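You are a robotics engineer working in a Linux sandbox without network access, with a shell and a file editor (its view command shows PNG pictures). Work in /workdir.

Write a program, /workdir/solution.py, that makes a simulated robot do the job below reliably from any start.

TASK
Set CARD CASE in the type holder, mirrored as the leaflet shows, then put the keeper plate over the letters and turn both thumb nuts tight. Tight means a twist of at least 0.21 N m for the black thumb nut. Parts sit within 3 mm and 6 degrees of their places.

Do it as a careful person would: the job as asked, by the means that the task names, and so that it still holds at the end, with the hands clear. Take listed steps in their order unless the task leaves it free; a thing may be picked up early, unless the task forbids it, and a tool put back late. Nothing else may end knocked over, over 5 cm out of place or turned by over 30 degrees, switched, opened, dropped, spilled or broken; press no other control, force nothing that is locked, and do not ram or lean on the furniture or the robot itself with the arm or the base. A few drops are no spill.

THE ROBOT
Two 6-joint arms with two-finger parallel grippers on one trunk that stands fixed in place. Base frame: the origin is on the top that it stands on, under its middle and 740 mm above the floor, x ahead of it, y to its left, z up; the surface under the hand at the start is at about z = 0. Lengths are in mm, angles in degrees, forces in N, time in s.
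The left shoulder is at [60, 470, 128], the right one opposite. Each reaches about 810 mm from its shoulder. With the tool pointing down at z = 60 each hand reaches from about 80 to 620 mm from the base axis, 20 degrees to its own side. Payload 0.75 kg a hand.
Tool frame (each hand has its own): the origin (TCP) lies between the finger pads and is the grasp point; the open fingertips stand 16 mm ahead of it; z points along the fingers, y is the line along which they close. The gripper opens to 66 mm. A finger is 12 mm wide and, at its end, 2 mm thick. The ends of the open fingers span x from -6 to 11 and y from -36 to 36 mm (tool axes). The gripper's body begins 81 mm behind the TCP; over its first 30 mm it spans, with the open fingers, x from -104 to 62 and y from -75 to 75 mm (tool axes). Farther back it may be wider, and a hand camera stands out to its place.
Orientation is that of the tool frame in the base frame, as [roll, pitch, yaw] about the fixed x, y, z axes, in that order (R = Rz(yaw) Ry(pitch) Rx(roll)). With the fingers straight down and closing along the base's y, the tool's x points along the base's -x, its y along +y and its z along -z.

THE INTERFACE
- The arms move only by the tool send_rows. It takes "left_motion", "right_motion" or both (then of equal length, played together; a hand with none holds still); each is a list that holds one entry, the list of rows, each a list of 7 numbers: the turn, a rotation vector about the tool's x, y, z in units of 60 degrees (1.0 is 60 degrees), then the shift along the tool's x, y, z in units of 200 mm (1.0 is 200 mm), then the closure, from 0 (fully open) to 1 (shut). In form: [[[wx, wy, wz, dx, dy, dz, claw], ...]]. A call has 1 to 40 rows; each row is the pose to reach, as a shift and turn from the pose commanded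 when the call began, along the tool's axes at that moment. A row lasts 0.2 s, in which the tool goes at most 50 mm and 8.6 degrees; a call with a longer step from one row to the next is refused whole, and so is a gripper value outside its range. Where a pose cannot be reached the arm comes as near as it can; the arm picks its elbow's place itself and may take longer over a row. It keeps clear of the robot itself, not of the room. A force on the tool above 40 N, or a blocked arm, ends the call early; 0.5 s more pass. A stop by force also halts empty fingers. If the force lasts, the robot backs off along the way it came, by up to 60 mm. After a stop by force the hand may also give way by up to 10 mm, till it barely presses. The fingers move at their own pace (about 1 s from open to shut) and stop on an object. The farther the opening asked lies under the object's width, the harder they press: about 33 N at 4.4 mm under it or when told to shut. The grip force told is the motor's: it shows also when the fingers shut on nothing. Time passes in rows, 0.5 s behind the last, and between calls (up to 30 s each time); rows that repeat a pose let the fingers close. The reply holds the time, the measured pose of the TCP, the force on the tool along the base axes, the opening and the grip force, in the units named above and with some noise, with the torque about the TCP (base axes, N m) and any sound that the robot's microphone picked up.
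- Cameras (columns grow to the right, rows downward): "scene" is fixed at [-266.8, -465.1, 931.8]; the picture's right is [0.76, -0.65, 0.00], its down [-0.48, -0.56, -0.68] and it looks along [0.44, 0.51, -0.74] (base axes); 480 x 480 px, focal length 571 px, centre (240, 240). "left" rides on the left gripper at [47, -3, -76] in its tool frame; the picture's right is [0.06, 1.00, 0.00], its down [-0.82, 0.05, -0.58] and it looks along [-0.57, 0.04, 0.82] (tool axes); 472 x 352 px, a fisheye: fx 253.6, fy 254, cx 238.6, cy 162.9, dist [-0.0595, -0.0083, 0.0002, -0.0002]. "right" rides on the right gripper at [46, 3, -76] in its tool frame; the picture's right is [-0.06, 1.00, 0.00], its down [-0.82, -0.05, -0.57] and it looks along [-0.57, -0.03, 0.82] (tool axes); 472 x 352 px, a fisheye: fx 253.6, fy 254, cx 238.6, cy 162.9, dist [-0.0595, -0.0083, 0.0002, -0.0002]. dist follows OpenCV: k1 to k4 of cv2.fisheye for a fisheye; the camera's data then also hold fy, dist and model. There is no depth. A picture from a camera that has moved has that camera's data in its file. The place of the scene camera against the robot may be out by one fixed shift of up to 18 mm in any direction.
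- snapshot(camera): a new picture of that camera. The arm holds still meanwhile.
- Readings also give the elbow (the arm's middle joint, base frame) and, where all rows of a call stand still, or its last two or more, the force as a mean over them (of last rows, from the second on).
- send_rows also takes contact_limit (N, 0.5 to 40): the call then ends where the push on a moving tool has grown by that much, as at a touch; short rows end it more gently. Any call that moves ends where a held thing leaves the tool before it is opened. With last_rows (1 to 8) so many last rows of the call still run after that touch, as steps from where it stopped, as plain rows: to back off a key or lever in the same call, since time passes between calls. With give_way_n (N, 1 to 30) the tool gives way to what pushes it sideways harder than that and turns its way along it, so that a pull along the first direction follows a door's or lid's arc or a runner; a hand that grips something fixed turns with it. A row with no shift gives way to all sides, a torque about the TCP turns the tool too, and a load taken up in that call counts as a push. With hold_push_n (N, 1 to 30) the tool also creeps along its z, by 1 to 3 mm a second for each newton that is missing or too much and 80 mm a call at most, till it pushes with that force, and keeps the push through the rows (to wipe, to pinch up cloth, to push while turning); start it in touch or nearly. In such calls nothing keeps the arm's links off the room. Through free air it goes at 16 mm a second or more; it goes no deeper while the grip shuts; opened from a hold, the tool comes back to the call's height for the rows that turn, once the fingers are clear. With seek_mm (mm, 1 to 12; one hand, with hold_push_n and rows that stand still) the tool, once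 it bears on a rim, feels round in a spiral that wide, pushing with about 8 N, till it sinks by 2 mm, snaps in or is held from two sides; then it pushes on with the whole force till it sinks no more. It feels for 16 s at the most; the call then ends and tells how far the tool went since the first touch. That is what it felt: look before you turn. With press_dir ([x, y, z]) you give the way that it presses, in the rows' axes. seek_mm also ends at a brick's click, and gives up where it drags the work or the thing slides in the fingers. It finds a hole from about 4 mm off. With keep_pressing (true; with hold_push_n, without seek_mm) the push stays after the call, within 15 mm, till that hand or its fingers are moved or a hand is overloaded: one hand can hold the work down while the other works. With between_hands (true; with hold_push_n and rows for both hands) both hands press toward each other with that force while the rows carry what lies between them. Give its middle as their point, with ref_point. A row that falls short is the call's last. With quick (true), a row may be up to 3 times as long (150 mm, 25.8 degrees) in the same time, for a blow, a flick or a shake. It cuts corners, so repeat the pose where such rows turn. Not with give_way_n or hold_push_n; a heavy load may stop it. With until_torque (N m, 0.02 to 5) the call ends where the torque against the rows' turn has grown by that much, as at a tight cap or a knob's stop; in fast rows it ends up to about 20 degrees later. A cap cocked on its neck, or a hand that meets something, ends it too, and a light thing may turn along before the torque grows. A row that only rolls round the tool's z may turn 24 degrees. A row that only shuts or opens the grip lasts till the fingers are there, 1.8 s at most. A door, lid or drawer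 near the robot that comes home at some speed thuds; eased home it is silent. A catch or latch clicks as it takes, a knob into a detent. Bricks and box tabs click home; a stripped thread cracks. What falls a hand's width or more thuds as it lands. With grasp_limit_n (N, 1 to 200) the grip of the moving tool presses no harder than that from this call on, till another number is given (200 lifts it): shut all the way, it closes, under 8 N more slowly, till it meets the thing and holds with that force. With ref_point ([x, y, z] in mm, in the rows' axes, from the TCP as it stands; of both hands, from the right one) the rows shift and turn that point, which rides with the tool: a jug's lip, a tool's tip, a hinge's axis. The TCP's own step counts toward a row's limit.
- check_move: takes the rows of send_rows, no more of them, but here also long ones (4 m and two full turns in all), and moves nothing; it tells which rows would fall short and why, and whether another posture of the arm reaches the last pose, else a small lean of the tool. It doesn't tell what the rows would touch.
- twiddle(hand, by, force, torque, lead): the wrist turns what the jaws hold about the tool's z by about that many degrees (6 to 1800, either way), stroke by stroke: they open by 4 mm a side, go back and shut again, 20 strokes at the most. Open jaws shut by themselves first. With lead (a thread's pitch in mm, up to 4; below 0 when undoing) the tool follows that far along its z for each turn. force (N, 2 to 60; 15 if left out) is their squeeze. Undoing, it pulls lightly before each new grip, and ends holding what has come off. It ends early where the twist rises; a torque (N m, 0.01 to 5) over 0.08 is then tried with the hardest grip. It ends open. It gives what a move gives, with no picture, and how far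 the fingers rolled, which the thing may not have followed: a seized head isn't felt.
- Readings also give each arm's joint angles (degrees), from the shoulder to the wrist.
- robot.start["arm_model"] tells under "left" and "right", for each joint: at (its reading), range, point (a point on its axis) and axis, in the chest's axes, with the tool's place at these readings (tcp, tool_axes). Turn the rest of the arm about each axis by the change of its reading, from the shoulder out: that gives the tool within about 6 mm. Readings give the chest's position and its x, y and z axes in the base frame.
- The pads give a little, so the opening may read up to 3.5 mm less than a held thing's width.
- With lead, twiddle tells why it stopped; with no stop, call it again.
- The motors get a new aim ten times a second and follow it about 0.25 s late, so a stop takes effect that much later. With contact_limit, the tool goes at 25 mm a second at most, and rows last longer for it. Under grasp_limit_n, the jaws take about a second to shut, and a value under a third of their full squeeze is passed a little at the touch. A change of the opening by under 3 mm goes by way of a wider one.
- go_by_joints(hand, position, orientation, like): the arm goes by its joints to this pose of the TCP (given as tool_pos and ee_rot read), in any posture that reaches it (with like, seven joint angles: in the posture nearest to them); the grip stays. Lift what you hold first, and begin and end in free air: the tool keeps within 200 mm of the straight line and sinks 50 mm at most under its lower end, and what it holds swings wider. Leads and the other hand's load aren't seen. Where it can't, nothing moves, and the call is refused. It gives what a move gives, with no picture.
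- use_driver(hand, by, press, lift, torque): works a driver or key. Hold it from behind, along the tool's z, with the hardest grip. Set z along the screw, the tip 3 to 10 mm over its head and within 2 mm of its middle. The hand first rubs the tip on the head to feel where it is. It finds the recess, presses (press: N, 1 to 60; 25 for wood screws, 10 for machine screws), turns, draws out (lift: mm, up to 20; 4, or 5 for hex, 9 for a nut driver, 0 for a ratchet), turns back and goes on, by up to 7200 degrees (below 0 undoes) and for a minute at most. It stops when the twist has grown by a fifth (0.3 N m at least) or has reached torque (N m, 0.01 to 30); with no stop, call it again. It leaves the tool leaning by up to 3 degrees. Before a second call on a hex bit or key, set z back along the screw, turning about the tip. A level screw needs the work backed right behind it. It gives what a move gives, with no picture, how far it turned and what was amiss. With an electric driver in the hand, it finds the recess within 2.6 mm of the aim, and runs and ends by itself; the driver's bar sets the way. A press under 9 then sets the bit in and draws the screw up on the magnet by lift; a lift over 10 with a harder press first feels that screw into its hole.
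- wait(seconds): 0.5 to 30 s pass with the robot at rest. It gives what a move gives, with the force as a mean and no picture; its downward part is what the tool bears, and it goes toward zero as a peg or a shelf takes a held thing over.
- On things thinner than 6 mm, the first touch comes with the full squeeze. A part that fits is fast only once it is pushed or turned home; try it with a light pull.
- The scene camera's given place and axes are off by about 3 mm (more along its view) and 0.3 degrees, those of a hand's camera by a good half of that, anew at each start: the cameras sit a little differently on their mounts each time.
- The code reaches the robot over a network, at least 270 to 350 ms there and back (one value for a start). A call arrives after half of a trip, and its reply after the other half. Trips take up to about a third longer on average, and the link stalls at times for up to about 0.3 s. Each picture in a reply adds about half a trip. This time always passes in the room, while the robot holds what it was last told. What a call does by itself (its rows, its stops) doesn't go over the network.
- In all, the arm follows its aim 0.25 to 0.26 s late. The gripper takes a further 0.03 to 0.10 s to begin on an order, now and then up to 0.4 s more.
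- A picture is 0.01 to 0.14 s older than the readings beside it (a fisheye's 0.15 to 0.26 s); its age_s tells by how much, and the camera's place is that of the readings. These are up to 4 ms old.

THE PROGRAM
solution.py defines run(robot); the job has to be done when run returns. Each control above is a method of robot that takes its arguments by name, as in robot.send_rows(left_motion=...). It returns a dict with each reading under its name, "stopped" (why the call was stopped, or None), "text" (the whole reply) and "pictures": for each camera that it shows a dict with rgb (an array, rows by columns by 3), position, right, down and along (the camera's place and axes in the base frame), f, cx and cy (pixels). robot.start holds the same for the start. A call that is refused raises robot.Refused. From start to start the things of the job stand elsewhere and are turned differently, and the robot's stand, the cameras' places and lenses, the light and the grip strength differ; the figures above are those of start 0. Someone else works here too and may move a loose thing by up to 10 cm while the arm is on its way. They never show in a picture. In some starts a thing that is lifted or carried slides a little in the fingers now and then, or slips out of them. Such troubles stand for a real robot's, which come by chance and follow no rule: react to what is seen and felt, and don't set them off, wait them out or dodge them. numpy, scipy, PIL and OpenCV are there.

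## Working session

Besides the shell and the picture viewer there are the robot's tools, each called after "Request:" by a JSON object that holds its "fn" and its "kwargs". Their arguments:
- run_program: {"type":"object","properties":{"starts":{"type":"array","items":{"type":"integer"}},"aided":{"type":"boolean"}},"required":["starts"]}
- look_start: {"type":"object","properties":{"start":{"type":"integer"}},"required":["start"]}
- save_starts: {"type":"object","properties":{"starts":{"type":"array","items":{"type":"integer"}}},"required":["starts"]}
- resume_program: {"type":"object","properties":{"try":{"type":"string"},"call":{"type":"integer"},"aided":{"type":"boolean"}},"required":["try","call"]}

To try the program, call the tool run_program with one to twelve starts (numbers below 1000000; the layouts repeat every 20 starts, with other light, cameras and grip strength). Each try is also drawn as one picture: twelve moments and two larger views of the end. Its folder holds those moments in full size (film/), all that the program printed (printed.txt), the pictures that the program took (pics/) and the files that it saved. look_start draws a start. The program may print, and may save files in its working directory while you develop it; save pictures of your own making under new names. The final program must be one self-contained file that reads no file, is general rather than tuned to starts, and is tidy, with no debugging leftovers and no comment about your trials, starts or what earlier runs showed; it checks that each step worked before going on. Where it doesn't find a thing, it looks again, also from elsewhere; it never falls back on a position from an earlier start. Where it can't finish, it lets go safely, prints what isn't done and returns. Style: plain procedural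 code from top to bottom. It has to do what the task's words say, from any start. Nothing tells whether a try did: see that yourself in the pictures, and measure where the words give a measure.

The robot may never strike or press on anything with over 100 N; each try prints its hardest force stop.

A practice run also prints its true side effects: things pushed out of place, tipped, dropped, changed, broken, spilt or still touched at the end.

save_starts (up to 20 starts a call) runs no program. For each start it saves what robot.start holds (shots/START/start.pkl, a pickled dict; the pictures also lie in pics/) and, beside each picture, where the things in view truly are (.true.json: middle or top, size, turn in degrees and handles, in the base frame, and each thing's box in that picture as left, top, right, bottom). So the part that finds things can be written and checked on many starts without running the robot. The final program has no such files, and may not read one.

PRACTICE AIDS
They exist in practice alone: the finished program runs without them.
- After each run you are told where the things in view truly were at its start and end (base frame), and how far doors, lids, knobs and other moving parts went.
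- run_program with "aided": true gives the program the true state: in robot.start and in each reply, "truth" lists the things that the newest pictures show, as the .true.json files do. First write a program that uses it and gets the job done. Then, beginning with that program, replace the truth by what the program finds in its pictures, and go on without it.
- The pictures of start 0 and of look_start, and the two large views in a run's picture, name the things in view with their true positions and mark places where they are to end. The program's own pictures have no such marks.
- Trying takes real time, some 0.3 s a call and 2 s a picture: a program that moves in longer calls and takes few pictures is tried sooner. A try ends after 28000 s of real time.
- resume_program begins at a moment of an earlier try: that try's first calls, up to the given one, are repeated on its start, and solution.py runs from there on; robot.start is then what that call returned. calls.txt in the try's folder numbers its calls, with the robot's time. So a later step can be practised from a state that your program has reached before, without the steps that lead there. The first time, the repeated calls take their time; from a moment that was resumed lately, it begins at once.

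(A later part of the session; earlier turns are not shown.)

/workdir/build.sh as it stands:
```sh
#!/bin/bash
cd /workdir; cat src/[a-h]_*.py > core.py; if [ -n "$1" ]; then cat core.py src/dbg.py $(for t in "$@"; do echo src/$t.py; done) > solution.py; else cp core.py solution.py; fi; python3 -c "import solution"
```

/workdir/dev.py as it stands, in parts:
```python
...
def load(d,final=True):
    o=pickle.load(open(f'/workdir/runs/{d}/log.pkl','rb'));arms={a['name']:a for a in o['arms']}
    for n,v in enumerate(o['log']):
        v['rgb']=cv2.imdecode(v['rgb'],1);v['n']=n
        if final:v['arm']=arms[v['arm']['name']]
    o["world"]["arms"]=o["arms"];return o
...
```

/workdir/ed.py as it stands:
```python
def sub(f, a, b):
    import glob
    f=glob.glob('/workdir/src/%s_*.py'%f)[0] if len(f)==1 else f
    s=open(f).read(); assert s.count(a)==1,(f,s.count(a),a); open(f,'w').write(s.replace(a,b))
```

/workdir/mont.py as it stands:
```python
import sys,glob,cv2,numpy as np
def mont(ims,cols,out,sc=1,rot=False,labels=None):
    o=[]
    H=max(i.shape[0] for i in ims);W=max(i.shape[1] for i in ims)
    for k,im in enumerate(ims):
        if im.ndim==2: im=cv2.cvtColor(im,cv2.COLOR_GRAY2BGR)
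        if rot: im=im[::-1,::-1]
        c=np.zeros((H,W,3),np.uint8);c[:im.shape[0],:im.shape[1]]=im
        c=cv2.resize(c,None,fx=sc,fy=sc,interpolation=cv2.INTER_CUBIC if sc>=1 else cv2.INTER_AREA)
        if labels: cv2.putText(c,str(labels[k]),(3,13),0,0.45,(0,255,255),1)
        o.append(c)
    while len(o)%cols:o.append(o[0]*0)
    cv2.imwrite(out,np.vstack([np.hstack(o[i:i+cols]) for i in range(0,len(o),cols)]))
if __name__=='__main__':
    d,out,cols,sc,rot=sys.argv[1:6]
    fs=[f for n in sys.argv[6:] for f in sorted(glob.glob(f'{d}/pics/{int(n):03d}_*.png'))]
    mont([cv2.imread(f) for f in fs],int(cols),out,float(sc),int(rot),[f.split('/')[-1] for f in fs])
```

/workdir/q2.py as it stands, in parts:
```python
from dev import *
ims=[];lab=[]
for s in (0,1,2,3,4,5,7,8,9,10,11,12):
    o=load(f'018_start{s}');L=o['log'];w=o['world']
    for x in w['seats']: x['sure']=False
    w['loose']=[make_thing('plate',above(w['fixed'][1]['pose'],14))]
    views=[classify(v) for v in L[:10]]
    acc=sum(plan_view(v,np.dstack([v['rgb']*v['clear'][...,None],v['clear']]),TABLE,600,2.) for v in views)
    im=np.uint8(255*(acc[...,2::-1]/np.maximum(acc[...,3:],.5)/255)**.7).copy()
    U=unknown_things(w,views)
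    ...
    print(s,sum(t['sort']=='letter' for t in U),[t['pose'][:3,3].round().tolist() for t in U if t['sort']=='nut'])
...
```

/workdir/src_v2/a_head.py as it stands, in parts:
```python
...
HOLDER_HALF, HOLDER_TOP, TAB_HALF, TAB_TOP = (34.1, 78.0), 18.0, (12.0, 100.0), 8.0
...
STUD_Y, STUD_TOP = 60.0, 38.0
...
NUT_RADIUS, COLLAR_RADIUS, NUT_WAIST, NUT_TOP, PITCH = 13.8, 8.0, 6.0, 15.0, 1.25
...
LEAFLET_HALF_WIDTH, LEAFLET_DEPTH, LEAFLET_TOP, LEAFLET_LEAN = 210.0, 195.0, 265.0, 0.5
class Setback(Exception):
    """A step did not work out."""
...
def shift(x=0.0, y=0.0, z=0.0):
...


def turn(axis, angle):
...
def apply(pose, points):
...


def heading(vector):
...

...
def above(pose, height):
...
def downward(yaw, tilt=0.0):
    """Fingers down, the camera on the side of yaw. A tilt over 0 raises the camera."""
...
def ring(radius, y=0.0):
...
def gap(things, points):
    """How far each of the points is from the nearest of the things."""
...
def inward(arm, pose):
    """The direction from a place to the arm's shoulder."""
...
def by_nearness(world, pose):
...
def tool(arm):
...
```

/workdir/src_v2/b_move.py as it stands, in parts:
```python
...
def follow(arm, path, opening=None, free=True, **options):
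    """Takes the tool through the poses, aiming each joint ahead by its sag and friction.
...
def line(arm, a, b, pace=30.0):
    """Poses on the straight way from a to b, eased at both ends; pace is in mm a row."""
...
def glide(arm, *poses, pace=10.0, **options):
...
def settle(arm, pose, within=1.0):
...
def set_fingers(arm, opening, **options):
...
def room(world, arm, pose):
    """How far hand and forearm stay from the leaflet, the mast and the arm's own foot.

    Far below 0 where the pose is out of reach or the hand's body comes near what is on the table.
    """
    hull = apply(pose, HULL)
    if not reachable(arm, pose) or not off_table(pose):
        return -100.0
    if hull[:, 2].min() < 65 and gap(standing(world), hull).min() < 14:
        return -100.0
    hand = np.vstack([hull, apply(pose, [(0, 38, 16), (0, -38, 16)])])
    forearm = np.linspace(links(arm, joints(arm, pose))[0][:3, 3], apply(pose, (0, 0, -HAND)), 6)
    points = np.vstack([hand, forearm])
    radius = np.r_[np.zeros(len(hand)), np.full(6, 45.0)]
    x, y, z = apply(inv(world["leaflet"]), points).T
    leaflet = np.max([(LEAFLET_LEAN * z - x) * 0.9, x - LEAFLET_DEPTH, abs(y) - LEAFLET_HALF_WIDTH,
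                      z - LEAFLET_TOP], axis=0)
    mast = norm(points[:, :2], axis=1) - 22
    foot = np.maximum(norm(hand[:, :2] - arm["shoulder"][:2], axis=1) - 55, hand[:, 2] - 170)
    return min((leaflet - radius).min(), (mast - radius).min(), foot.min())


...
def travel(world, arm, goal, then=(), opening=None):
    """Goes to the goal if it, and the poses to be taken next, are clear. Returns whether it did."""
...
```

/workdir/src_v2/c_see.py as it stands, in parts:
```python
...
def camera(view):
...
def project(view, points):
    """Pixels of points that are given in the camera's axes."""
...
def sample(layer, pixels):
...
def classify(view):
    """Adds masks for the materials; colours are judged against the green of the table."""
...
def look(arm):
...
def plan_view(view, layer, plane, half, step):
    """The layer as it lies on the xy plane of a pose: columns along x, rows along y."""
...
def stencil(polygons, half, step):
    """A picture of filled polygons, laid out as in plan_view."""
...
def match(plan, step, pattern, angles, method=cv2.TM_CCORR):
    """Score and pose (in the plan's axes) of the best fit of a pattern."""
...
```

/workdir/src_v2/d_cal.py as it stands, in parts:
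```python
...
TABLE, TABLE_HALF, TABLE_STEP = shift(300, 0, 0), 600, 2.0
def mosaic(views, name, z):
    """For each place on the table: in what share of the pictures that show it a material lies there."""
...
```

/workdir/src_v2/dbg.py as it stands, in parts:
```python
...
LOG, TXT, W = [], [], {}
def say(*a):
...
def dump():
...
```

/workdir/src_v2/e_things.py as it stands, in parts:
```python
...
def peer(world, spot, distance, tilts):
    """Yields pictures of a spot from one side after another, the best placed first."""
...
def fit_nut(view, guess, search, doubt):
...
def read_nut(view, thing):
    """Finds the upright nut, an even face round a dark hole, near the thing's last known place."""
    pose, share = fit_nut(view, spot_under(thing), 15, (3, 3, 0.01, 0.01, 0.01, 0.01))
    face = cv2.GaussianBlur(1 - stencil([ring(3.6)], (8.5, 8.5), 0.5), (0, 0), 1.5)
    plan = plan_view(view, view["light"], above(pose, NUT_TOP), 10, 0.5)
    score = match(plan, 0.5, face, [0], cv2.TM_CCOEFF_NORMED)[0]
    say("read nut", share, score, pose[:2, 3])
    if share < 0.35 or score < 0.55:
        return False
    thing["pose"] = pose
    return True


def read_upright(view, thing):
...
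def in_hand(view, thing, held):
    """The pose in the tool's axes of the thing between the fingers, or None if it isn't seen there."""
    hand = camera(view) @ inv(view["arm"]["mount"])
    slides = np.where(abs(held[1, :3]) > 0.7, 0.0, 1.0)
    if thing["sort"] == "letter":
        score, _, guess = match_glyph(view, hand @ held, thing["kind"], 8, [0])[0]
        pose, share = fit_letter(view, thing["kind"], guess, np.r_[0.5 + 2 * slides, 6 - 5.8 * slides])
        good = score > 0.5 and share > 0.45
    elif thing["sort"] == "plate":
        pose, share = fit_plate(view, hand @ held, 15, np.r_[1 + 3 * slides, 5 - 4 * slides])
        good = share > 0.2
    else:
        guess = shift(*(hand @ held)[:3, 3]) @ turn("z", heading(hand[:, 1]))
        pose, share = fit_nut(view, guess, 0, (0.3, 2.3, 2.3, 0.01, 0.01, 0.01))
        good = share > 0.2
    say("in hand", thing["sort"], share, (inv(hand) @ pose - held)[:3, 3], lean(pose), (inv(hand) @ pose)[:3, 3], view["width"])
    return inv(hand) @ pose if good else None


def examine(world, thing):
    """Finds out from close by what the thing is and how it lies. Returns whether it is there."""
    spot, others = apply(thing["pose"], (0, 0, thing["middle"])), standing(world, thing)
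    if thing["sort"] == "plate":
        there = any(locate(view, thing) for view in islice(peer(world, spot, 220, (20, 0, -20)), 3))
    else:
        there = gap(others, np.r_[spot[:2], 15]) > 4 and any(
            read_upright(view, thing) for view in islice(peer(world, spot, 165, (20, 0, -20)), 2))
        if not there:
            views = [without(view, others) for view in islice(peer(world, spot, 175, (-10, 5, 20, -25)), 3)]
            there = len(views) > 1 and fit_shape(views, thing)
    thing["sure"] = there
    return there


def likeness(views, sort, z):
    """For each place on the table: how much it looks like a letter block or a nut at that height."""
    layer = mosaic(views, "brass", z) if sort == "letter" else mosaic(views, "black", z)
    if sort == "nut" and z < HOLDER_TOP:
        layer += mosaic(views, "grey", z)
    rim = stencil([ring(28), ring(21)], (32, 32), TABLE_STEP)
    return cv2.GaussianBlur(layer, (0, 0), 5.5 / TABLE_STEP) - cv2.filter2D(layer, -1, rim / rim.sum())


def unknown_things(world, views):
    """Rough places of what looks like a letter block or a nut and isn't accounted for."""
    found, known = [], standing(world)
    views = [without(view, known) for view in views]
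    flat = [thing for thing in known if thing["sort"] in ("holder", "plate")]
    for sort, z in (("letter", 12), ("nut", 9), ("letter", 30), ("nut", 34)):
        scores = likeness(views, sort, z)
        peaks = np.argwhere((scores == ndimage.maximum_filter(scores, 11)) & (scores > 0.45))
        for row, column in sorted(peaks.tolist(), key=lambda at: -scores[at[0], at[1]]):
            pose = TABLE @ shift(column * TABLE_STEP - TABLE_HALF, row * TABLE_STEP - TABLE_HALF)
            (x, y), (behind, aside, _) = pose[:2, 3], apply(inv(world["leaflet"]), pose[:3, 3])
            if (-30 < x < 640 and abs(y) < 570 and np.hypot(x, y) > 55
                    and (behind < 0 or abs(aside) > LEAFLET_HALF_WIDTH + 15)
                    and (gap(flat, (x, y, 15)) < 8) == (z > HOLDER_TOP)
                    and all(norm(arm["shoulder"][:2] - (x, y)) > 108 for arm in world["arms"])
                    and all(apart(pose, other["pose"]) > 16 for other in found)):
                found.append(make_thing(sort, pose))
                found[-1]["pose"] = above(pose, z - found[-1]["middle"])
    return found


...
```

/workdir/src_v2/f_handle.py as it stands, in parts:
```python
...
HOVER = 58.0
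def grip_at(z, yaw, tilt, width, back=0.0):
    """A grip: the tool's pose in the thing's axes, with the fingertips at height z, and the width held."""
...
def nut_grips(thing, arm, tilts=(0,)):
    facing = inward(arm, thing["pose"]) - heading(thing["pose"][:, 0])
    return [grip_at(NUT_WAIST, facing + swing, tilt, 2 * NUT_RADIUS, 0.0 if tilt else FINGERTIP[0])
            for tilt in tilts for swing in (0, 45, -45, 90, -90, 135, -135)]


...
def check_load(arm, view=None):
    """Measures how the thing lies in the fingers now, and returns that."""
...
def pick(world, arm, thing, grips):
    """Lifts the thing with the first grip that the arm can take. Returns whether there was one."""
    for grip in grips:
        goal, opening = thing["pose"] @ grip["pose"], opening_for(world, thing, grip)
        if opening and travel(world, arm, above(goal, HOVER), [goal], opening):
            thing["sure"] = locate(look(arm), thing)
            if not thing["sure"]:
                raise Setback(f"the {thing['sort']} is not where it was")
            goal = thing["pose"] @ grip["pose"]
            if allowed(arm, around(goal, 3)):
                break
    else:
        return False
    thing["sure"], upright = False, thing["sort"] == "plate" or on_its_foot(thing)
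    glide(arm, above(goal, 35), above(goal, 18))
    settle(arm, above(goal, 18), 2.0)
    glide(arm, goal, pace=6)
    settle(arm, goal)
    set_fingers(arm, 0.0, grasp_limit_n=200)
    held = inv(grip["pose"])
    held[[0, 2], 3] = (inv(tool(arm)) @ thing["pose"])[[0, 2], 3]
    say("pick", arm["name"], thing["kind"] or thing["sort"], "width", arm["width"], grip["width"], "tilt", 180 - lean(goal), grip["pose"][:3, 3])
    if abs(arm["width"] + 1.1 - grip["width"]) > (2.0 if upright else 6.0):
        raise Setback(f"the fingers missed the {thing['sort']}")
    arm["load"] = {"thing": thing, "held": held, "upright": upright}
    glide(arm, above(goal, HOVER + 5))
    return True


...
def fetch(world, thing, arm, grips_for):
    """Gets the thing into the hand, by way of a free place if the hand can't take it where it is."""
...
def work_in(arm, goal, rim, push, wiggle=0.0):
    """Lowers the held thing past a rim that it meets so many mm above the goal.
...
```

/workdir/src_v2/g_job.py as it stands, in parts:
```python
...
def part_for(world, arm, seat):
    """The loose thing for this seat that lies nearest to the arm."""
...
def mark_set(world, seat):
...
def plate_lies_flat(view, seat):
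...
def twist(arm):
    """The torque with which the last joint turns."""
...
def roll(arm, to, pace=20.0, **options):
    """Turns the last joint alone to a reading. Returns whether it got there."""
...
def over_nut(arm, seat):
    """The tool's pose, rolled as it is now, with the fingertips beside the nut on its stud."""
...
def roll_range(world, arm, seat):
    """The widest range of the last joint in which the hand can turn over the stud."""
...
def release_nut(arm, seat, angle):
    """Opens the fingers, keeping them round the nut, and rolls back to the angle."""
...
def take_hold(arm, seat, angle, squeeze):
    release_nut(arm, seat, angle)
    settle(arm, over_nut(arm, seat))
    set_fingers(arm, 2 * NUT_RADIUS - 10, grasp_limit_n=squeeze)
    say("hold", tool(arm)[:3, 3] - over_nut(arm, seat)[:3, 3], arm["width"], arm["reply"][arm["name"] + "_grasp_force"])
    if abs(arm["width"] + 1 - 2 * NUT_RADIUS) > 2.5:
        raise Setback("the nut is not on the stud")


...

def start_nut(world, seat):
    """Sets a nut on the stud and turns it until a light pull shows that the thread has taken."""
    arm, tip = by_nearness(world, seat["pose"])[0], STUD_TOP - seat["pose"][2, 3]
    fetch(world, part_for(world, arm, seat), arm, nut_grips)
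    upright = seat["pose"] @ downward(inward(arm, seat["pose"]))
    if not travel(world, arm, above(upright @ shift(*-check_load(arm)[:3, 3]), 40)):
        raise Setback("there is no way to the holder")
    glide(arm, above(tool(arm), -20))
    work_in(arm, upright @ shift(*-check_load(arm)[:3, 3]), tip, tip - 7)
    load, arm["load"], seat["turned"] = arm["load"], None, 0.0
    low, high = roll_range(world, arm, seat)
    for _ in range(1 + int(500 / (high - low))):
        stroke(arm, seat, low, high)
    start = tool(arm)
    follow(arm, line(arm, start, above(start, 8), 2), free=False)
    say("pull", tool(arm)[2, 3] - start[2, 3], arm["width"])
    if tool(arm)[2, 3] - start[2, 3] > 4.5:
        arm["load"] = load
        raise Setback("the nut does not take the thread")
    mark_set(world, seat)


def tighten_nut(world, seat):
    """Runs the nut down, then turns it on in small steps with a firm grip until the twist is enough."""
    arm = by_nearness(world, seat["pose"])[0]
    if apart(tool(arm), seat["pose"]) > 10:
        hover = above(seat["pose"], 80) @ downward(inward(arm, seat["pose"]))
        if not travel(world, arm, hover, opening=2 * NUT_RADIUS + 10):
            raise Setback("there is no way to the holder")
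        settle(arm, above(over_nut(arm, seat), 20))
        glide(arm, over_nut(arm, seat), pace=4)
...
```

```bash
cd /workdir && cat > nv5.py <<'EOF'
from dev import *
import re,os
if not os.path.exists('nutviews.pkl'):
    V=[(c['tilt'],c['g'][:2],v) for c in pickle.load(open('nutcases.pkl','rb')) if c['tilt']!=90 for v in c['views']]
    for d in sorted(glob.glob('runs/018*')):
        L=load(d[5:])['log']
        for l in open(d+'/say.txt'):
            if 'read nut' in l and ' 0.0 ' not in l:
                p=int(re.search(r' p(\d+) ',l).group(1));g=np.array(re.findall(r'\[(.*?)\]',l)[-1].split(),float)
                V.append((180. if d.endswith('start3') and p>105 else 0.,g,L[p-1]))
    pickle.dump(V,open('nutviews.pkl','wb'))
V=pickle.load(open('nutviews.pkl','rb'))
res={}
for tilt,g,v in V:
    classify(v)
    pose,share=fit_nut(v,shift(*g),15,(3,3,.01,.01,.01,.01))
    top=above(pose,NUT_TOP)
    face=cv2.GaussianBlur(1-stencil([ring(3.6)],(8.5,8.5),.5),(0,0),1.5)
    sc,hole=match(plan_view(v,v['light'],top,13,.5),.5,face,[0],cv2.TM_CCOEFF_NORMED)
    cam=(inv(top)@camera(v))[:3,3];ang=heading((cam[2],norm(cam[:2])))
    off=hole[:2,3]@cam[:2]/norm(cam[:2])
    r,a=np.meshgrid(np.arange(0,11.6,.5),np.radians(heading(cam)+np.arange(-60,61,10)))
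    prof=sample(v['light'],project(v,apply(inv(camera(v))@top@hole,np.dstack([r*np.cos(a),r*np.sin(a),0*r])))).mean(0)
    even=(prof[15:].min()-prof[:4].mean())/(prof[11:14].mean()-prof[:4].mean())
    res.setdefault(tilt,[]).append((share,sc,ang,off,even))
r=np.array(res[0.]);print(len(r));print(np.percentile(r,[0,2,50,98,100],axis=0));print(np.array(res[180.]))
EOF
python3 nv5.py
```

```text
271
[[ 0.11  0.17  6.43 -1.12 -2.12]
 [ 0.51  0.8   7.33 -0.81  0.94]
 [ 0.7   0.93 37.74 -0.35  0.99]
 [ 0.95  0.98 47.67  0.    1.04]
 [ 1.    0.98 50.05  3.1   1.07]]
[[ 0.36  0.8  37.51 -4.52  0.37]
 [ 0.45  0.8  36.65 -4.59  0.32]
 [ 0.33  0.69 36.97 -3.96  0.35]
 [ 0.42  0.87  8.33 -0.64  0.82]
 [ 0.41  0.83 18.   -3.08  0.58]
 [ 0.5   0.87  6.95 -0.65  0.83]
 [ 0.41  0.81 17.14 -2.54  0.6 ]
 [ 0.41  0.86  6.9  -0.67  0.84]
 [ 0.39  0.81 17.64 -2.88  0.58]
 [ 0.47  0.89  6.91 -0.37  0.81]
 [ 0.38  0.82 17.21 -2.54  0.61]]
```

```bash
cd /workdir && python3 - <<'EOF'
from ed import sub
sub('e','''    plan = plan_view(view, view["light"], above(pose, NUT_TOP), 10, 0.5)
    score = match(plan, 0.5, face, [0], cv2.TM_CCOEFF_NORMED)[0]
    say("read nut", share, score, pose[:2, 3])
    if share < 0.35 or score < 0.55:
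        return False
''','''    top = above(pose, NUT_TOP) @ turn("z", heading((inv(pose) @ camera(view))[:, 3]))
    score, hole = match(plan_view(view, view["light"], top, 13, 0.5), 0.5, face, [0], cv2.TM_CCOEFF_NORMED)
    fan = np.array([[(x, y, 0) for x, y in ring(radius)[3:14]] for radius in np.arange(0, 11.6, 0.5)])
    shades = sample(view["light"], project(view, apply(inv(camera(view)) @ top @ hole, fan))).mean(axis=1)
    shades -= shades[:4].mean()
    say("read nut", share, score, float(shades[15:].min() / shades[11:14].mean()), pose[:2, 3])
    if share < 0.35 or score < 0.55 or shades[15:].min() < 0.8 * shades[11:14].mean():
        return False
''')
sub('e','''        there = gap(others, np.r_[spot[:2], 15]) > 4 and any(
            read_upright(view, thing) for view in islice(peer(world, spot, 165, (20, 0, -20)), 2))
''','''        views = islice(peer(world, spot, 165, (20, 0, -20) if thing["sort"] == "letter" else (5, -10, -25)), 2)
        there = gap(others, np.r_[spot[:2], 15]) > 4 and any(read_upright(view, thing) for view in views)
''')
sub('e','''    rim = stencil([ring(28), ring(21)], (32, 32), TABLE_STEP)
    return cv2.GaussianBlur(layer, (0, 0), 5.5 / TABLE_STEP) - cv2.filter2D(layer, -1, rim / rim.sum())
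''','''    rim = stencil([ring(28), ring(21)], (32, 32), TABLE_STEP)
    on_mat = cv2.GaussianBlur(mosaic(views, "table", 0), (0, 0), 40 / TABLE_STEP) > 0.25
    return on_mat * (cv2.GaussianBlur(layer, (0, 0), 5.5 / TABLE_STEP) - cv2.filter2D(layer, -1, rim / rim.sum()))
''')
sub('e','''            if (-30 < x < 640 and abs(y) < 570 and np.hypot(x, y) > 55
                    and (behind < 0 or abs(aside) > LEAFLET_HALF_WIDTH + 15)
''','''            if (x > -90 and abs(y) < 590 and np.hypot(x, y) > 55
                    and behind < (LEAFLET_DEPTH if abs(aside) > LEAFLET_HALF_WIDTH + 15 else 0)
''')
sub('b','''    """How far hand and forearm stay from the leaflet, the mast and the arm's own foot.
''','''    """How far hand and forearm stay from the leaflet, the wall behind it, the mast and the arm's foot.
''')
sub('b','''    mast = norm(points[:, :2], axis=1) - 22
''','''    wall = world["leaflet"][0, 3] + LEAFLET_DEPTH - points[:, 0]
    mast = norm(points[:, :2], axis=1) - 22
''')
sub('b','''    return min((leaflet - radius).min(), (mast - radius).min(), foot.min())''','''    return min(np.min([leaflet, wall, mast] - radius), foot.min())''')
sub('f','''grip_at(NUT_WAIST, facing''','''grip_at(NUT_WAIST - 1, facing''')
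sub('f','''    settle(arm, goal)
    set_fingers(arm, 0.0, grasp_limit_n=200)
''','''    settle(arm, goal)
    if upright and thing["sort"] == "nut":
        seen = in_hand(look(arm), thing, inv(tool(arm)) @ thing["pose"])
        if seen is not None:
            thing["pose"][:3, 3] += np.clip((tool(arm) @ seen - thing["pose"])[:3, 3], -4, 4)
            goal = thing["pose"] @ grip["pose"]
            settle(arm, goal, 1.5)
    set_fingers(arm, 0.0, grasp_limit_n=200)
''')
sub('e','''fit_nut(view, guess, 0, (0.3, 2.3, 2.3, 0.01, 0.01, 0.01))''','''fit_nut(view, guess, 0, (1, 2.3, 2.3, 0.01, 0.01, 0.01))''')
s=open('src/g_job.py').read()
a=s.index('def start_nut');b=s.index('def tighten_nut')
s=s[:a]+'''def start_nut(world, seat):
    """Sets a nut on the stud and turns it; it stays in the fingers till a pull shows that the thread has taken."""
    arm, tip = by_nearness(world, seat["pose"])[0], STUD_TOP - seat["pose"][2, 3]
    fetch(world, part_for(world, arm, seat), arm, nut_grips)
    upright = seat["pose"] @ downward(inward(arm, seat["pose"]))
    if not travel(world, arm, above(upright @ shift(*-check_load(arm)[:3, 3]), 40)):
        raise Setback("there is no way to the holder")
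    low, high = roll_range(world, arm, seat)
    upright = upright @ turn("z", max(low, high - 240) + arm["offsets"][5])
    for _ in range(3):
        glide(arm, above(upright @ shift(*-arm["load"]["held"][:3, 3]), 24))
        work_in(arm, upright @ shift(*-check_load(arm)[:3, 3]), tip, tip - 7)
        begin = arm["read"][5]
        roll(arm, high, 12, until_torque=0.25)
        seat["turned"], start = arm["read"][5] - begin, tool(arm)
        follow(arm, line(arm, start, above(start, 8), 2), free=False)
        say("pull", tool(arm)[2, 3] - start[2, 3], arm["width"], seat["turned"], start[:3, 3] - seat["pose"][:3, 3])
        if arm["width"] < 2 * NUT_RADIUS - 4:
            raise Setback("the nut has left the fingers")
        if tool(arm)[2, 3] - start[2, 3] < 4.5:
            arm["load"] = None
            return mark_set(world, seat)
        glide(arm, above(start, 14), pace=3, free=False)
    raise Setback("the nut does not take the thread")


'''+s[b:]
open('src/g_job.py','w').write(s)
sub('g','''        raise Setback("the nut is not on the stud")''','''        seat["sure"] = False
        raise Setback("the nut is not on the stud")''')
EOF
cat > src/t6.py <<'EOF'
_do_job = do_job
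def do_job(world):
    _do_job(world)
    for seat in world['seats'][-2:]:
        arm = by_nearness(world, seat["pose"])[0]
        travel(world, arm, above(seat["pose"], 80) @ downward(inward(arm, seat["pose"])), opening=2 * NUT_RADIUS + 10)
        settle(arm, above(over_nut(arm, seat), 20))
        glide(arm, over_nut(arm, seat), pace=4)
        def yaw():
            look(arm)
            t = min((t for t in W['truth'] if 'nut' in t['name']), key=lambda t: norm(np.array(t['centre'][:2]) - seat['pose'][:2, 3]))
            return t['yaw']
        def series(step, n, see=True):
            out = []
            for k in range(n):
                roll(arm, arm['aim'][5] + step)
                out.append((round(float(twist(arm)), 2), round(float(arm['aim'][5] - arm['read'][5]), 1), round(float(arm['read'][5]), 1), yaw() if see else 0))
            return out
        say('MEASURE free', series(2, 4, False))
        y0 = yaw()
        take_hold(arm, seat, 0.0 if seat['pose'][0, 3] > 160 else -20.0, 200)
        say('MEASURE', y0, yaw(), series(1.5 if seat is world['seats'][-2] else -1.5, 12))
        release_nut(arm, seat, 0.0)
        glide(arm, above(tool(arm), HOVER))
EOF
./build.sh t6 full
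```

```text
(no output)
```

```bash
cd /workdir && python3 - <<'EOF'
from ed import sub
sub('g','''        seat["sure"] = False
        raise Setback("the nut is not on the stud")''','''        raise Setback("the nut is not on the stud")''')
sub('g','''    pose, share = fit_nut(look(arm), seat["pose"], 0, (0.4, 0.4, 5, 0.01, 0.01, 0.01))
    say("nut", share, pose[:3, 3] - seat["pose"][:3, 3])
    if not seat["tight"] or (share > 0.4 and pose[2, 3] - seat["pose"][2, 3] > 4.5):
''','''    if not seat["tight"] or (nut_height(look(arm), seat) or 0) > 4.5:
''')
sub('g','''def over_nut(arm, seat):''','''def nut_height(view, seat):
    """How far above the plate a nut sits on the stud; None if there is none."""
    pose, share = max((fit_nut(view, above(seat["pose"], z), 0, (0.5, 0.5, 5, 0.01, 0.01, 0.01)) for z in (0, 6)),
                      key=lambda fit: fit[1])
    blue = plan_view(view, view["blue"], above(pose, NUT_TOP), 9, 1.0).mean()
    say("nut", share, pose[:3, 3] - seat["pose"][:3, 3], float(blue))
    return pose[2, 3] - seat["pose"][2, 3] if share > 0.4 and blue < 0.15 else None


def over_nut(arm, seat):''')
sub('h','''    plate = next(seat for seat in world["seats"] if seat["sort"] == "plate")
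    if not plate["sure"]:
        over = peer(world, plate["pose"][:3, 3], 200, (15, 0, -15))
        plate["sure"] = any(plate_lies_flat(view, plate) for view in islice(over, 1))
''','''    plate, *nuts = world["seats"][-3:]
    for view in islice(peer(world, plate["pose"][:3, 3], 200, (15, 0, -15)), 1):
        plate["sure"] = plate["sure"] or plate_lies_flat(view, plate)
        for nut in nuts:
            nut["sure"] = nut["tight"] or (plate["sure"] and nut_height(view, nut) is not None)
''')
EOF
./build.sh t6 full; cat > q6.py <<'EOF'
from dev import *
core.say=lambda *a:print(round(a[1],2),a[2].round(1),round(a[3],2),end=' | ')
for s in (0,2,3,4,7,11,12):
    o=load(f'018_start{s}');w=o['world']
    for v in o['log']:
        if v['by'][-1]=='tighten_nut' or (v['by'][-1]=='lay_plate' and v['width']>60):
            for seat in w['seats'][-2:]: nut_height(classify(v),seat)
    print()
EOF
python3 q6.py; python3 q2.py
```

```text
0.08 [0.  0.1 5.6] 0.05 | 0.0 [ 0. -0.  0.] 0.0 | 1.0 [-0.3  0.  -0.3] 0.0 | 0.02 [-0.   0.  -1.3] 0.01 | 0.0 [ 0.  0. -0.] 0.0 | 0.91 [ 0.7 -0.1  1.3] 0.0 | 
0.09 [-0.1 -0.1 -8. ] 0.64 | 0.0 [0. 0. 0.] 0.0 | 1.0 [ 0.5 -0.3 -0.7] 0.0 | 0.22 [-0.1 -0.  -0.9] 0.27 | 0.69 [-0.   0.1 -0.3] 0.0 | 1.0 [ 0.3  0.2 -1.7] 0.0 | 
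0.12 [-0.  -0.1 -7.8] 0.58 | 0.0 [0. 0. 0.] 0.0 | 1.0 [-0.3  0.   0.2] 0.0 | 0.0 [-0. -0. -0.] 0.0 | 
0.11 [-0.  -0.1 -8.1] 0.57 | 0.0 [0. 0. 0.] 0.0 | 1.0 [-0.1 -0.3 -0.1] 0.0 | 0.0 [ 0.  0. -0.] 0.0 | 0.0 [ 0. -0.  0.] 0.0 | 0.97 [ 0.2 -0.3 -1.3] 0.0 | 
0.11 [-0.1 -0.1 -9.1] 0.61 | 0.0 [0. 0. 0.] 0.0 | 1.0 [-0.   0.3  0.4] 0.0 | 0.03 [-0.   0.1 -6.2] 0.25 | 0.64 [-0.3  0.1 -0.7] 0.0 | 1.0 [-0.2 -0.7 -0. ] 0.0 | 
0.09 [ 0.  -0.1 -7.8] 0.62 | 0.0 [0. 0. 0.] 0.0 | 1.0 [ 0.4 -0.1  0.7] 0.0 | 0.19 [-0.1 -0.1  0.9] 0.2 | 0.98 [0.4 0.2 0.7] 0.0 | 1.0 [ 0.3  0.3 -0.6] 0.0 | 
0.11 [ 0.  -0.1 -8.6] 0.53 | 0.0 [0. 0. 0.] 0.0 | 1.0 [-0.5  0.1 -0.2] 0.0 | 0.11 [ 0.   0.1 -5.7] 0.14 | 0.23 [-0.5  0.1 -0.9] 0.0 | 1.0 [-0.4 -0.1 -1. ] 0.0 | 
0 10 [[262.0, -48.0, 2.0], [330.0, 252.0, 2.0], [-82.0, 424.0, 2.0], [-54.0, 420.0, 2.0]]
1 10 [[290.0, 426.0, 2.0], [408.0, -248.0, 2.0], [-74.0, -6.0, 2.0], [-62.0, 430.0, 2.0]]
2 10 [[14.0, 118.0, 2.0], [208.0, -256.0, 2.0], [-58.0, -438.0, 2.0], [-58.0, 424.0, 2.0]]
3 10 [[116.0, -268.0, 2.0], [508.0, 230.0, 2.0], [-48.0, 426.0, 2.0]]
4 10 [[264.0, -48.0, 2.0], [444.0, 6.0, 2.0], [-80.0, 400.0, 2.0], [-52.0, 434.0, 2.0]]
5 10 [[204.0, 122.0, 2.0], [150.0, -56.0, 2.0]]
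7 10 [[172.0, -104.0, 2.0], [332.0, 78.0, 2.0], [-78.0, 426.0, 2.0], [-54.0, 428.0, 2.0]]
8 10 [[362.0, -34.0, 2.0], [380.0, -156.0, 2.0], [-88.0, 426.0, 2.0], [-58.0, -6.0, 2.0], [-52.0, 422.0, 2.0]]
9 10 [[118.0, -98.0, 2.0], [250.0, 344.0, 2.0], [-70.0, 436.0, 2.0], [678.0, -554.0, 2.0], [-62.0, -6.0, 2.0]]
10 10 [[438.0, 220.0, 2.0], [490.0, 112.0, 2.0], [784.0, -270.0, 2.0]]
11 10 [[182.0, 328.0, 2.0], [164.0, -242.0, 2.0], [-70.0, 432.0, 2.0], [-76.0, -428.0, 2.0], [-86.0, -44.0, 2.0], [-62.0, -8.0, 2.0], [108.0, -582.0, 2.0]]
12 10 [[74.0, 34.0, 2.0], [184.0, -134.0, 2.0], [-68.0, 424.0, 2.0], [668.0, -574.0, 2.0]]
```

```bash
cd /workdir && python3 - <<'EOF'
from ed import sub
sub('g','''    blue = plan_view(view, view["blue"], above(pose, NUT_TOP), 9, 1.0).mean()
    say("nut", share, pose[:3, 3] - seat["pose"][:3, 3], float(blue))
    return pose[2, 3] - seat["pose"][2, 3] if share > 0.4 and blue < 0.15 else None''','''    say("nut", share, pose[:3, 3] - seat["pose"][:3, 3])
    return pose[2, 3] - seat["pose"][2, 3] if share > 0.4 else None''')
sub('e','''    on_mat = cv2.GaussianBlur(mosaic(views, "table", 0), (0, 0), 40 / TABLE_STEP) > 0.25
    return on_mat * (cv2.GaussianBlur(layer, (0, 0), 5.5 / TABLE_STEP) - cv2.filter2D(layer, -1, rim / rim.sum()))
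''','''    rim /= rim.sum()
    stands_out = z > HOLDER_TOP or cv2.filter2D(mosaic(views, "table", z), -1, rim) > 0.25
    return stands_out * (cv2.GaussianBlur(layer, (0, 0), 5.5 / TABLE_STEP) - cv2.filter2D(layer, -1, rim))
''')
sub('e','''x > -90 and abs(y) < 590''','''x > -35 and abs(y) < 560''')
EOF
./build.sh t6 full; python3 q2.py
```

```text
0 10 [[262.0, -48.0, 2.0], [330.0, 252.0, 2.0]]
1 10 [[290.0, 426.0, 2.0], [408.0, -248.0, 2.0]]
2 10 [[14.0, 118.0, 2.0], [208.0, -256.0, 2.0]]
3 10 [[116.0, -268.0, 2.0], [508.0, 230.0, 2.0]]
4 10 [[264.0, -48.0, 2.0], [444.0, 6.0, 2.0]]
5 10 [[204.0, 122.0, 2.0], [150.0, -56.0, 2.0]]
7 10 [[172.0, -104.0, 2.0], [332.0, 78.0, 2.0]]
8 10 [[362.0, -34.0, 2.0], [380.0, -156.0, 2.0]]
9 10 [[118.0, -98.0, 2.0], [250.0, 344.0, 2.0], [674.0, -554.0, 2.0]]
10 10 [[438.0, 220.0, 2.0], [490.0, 112.0, 2.0]]
11 10 [[182.0, 328.0, 2.0], [164.0, -242.0, 2.0]]
12 10 [[74.0, 34.0, 2.0], [184.0, -134.0, 2.0]]
```

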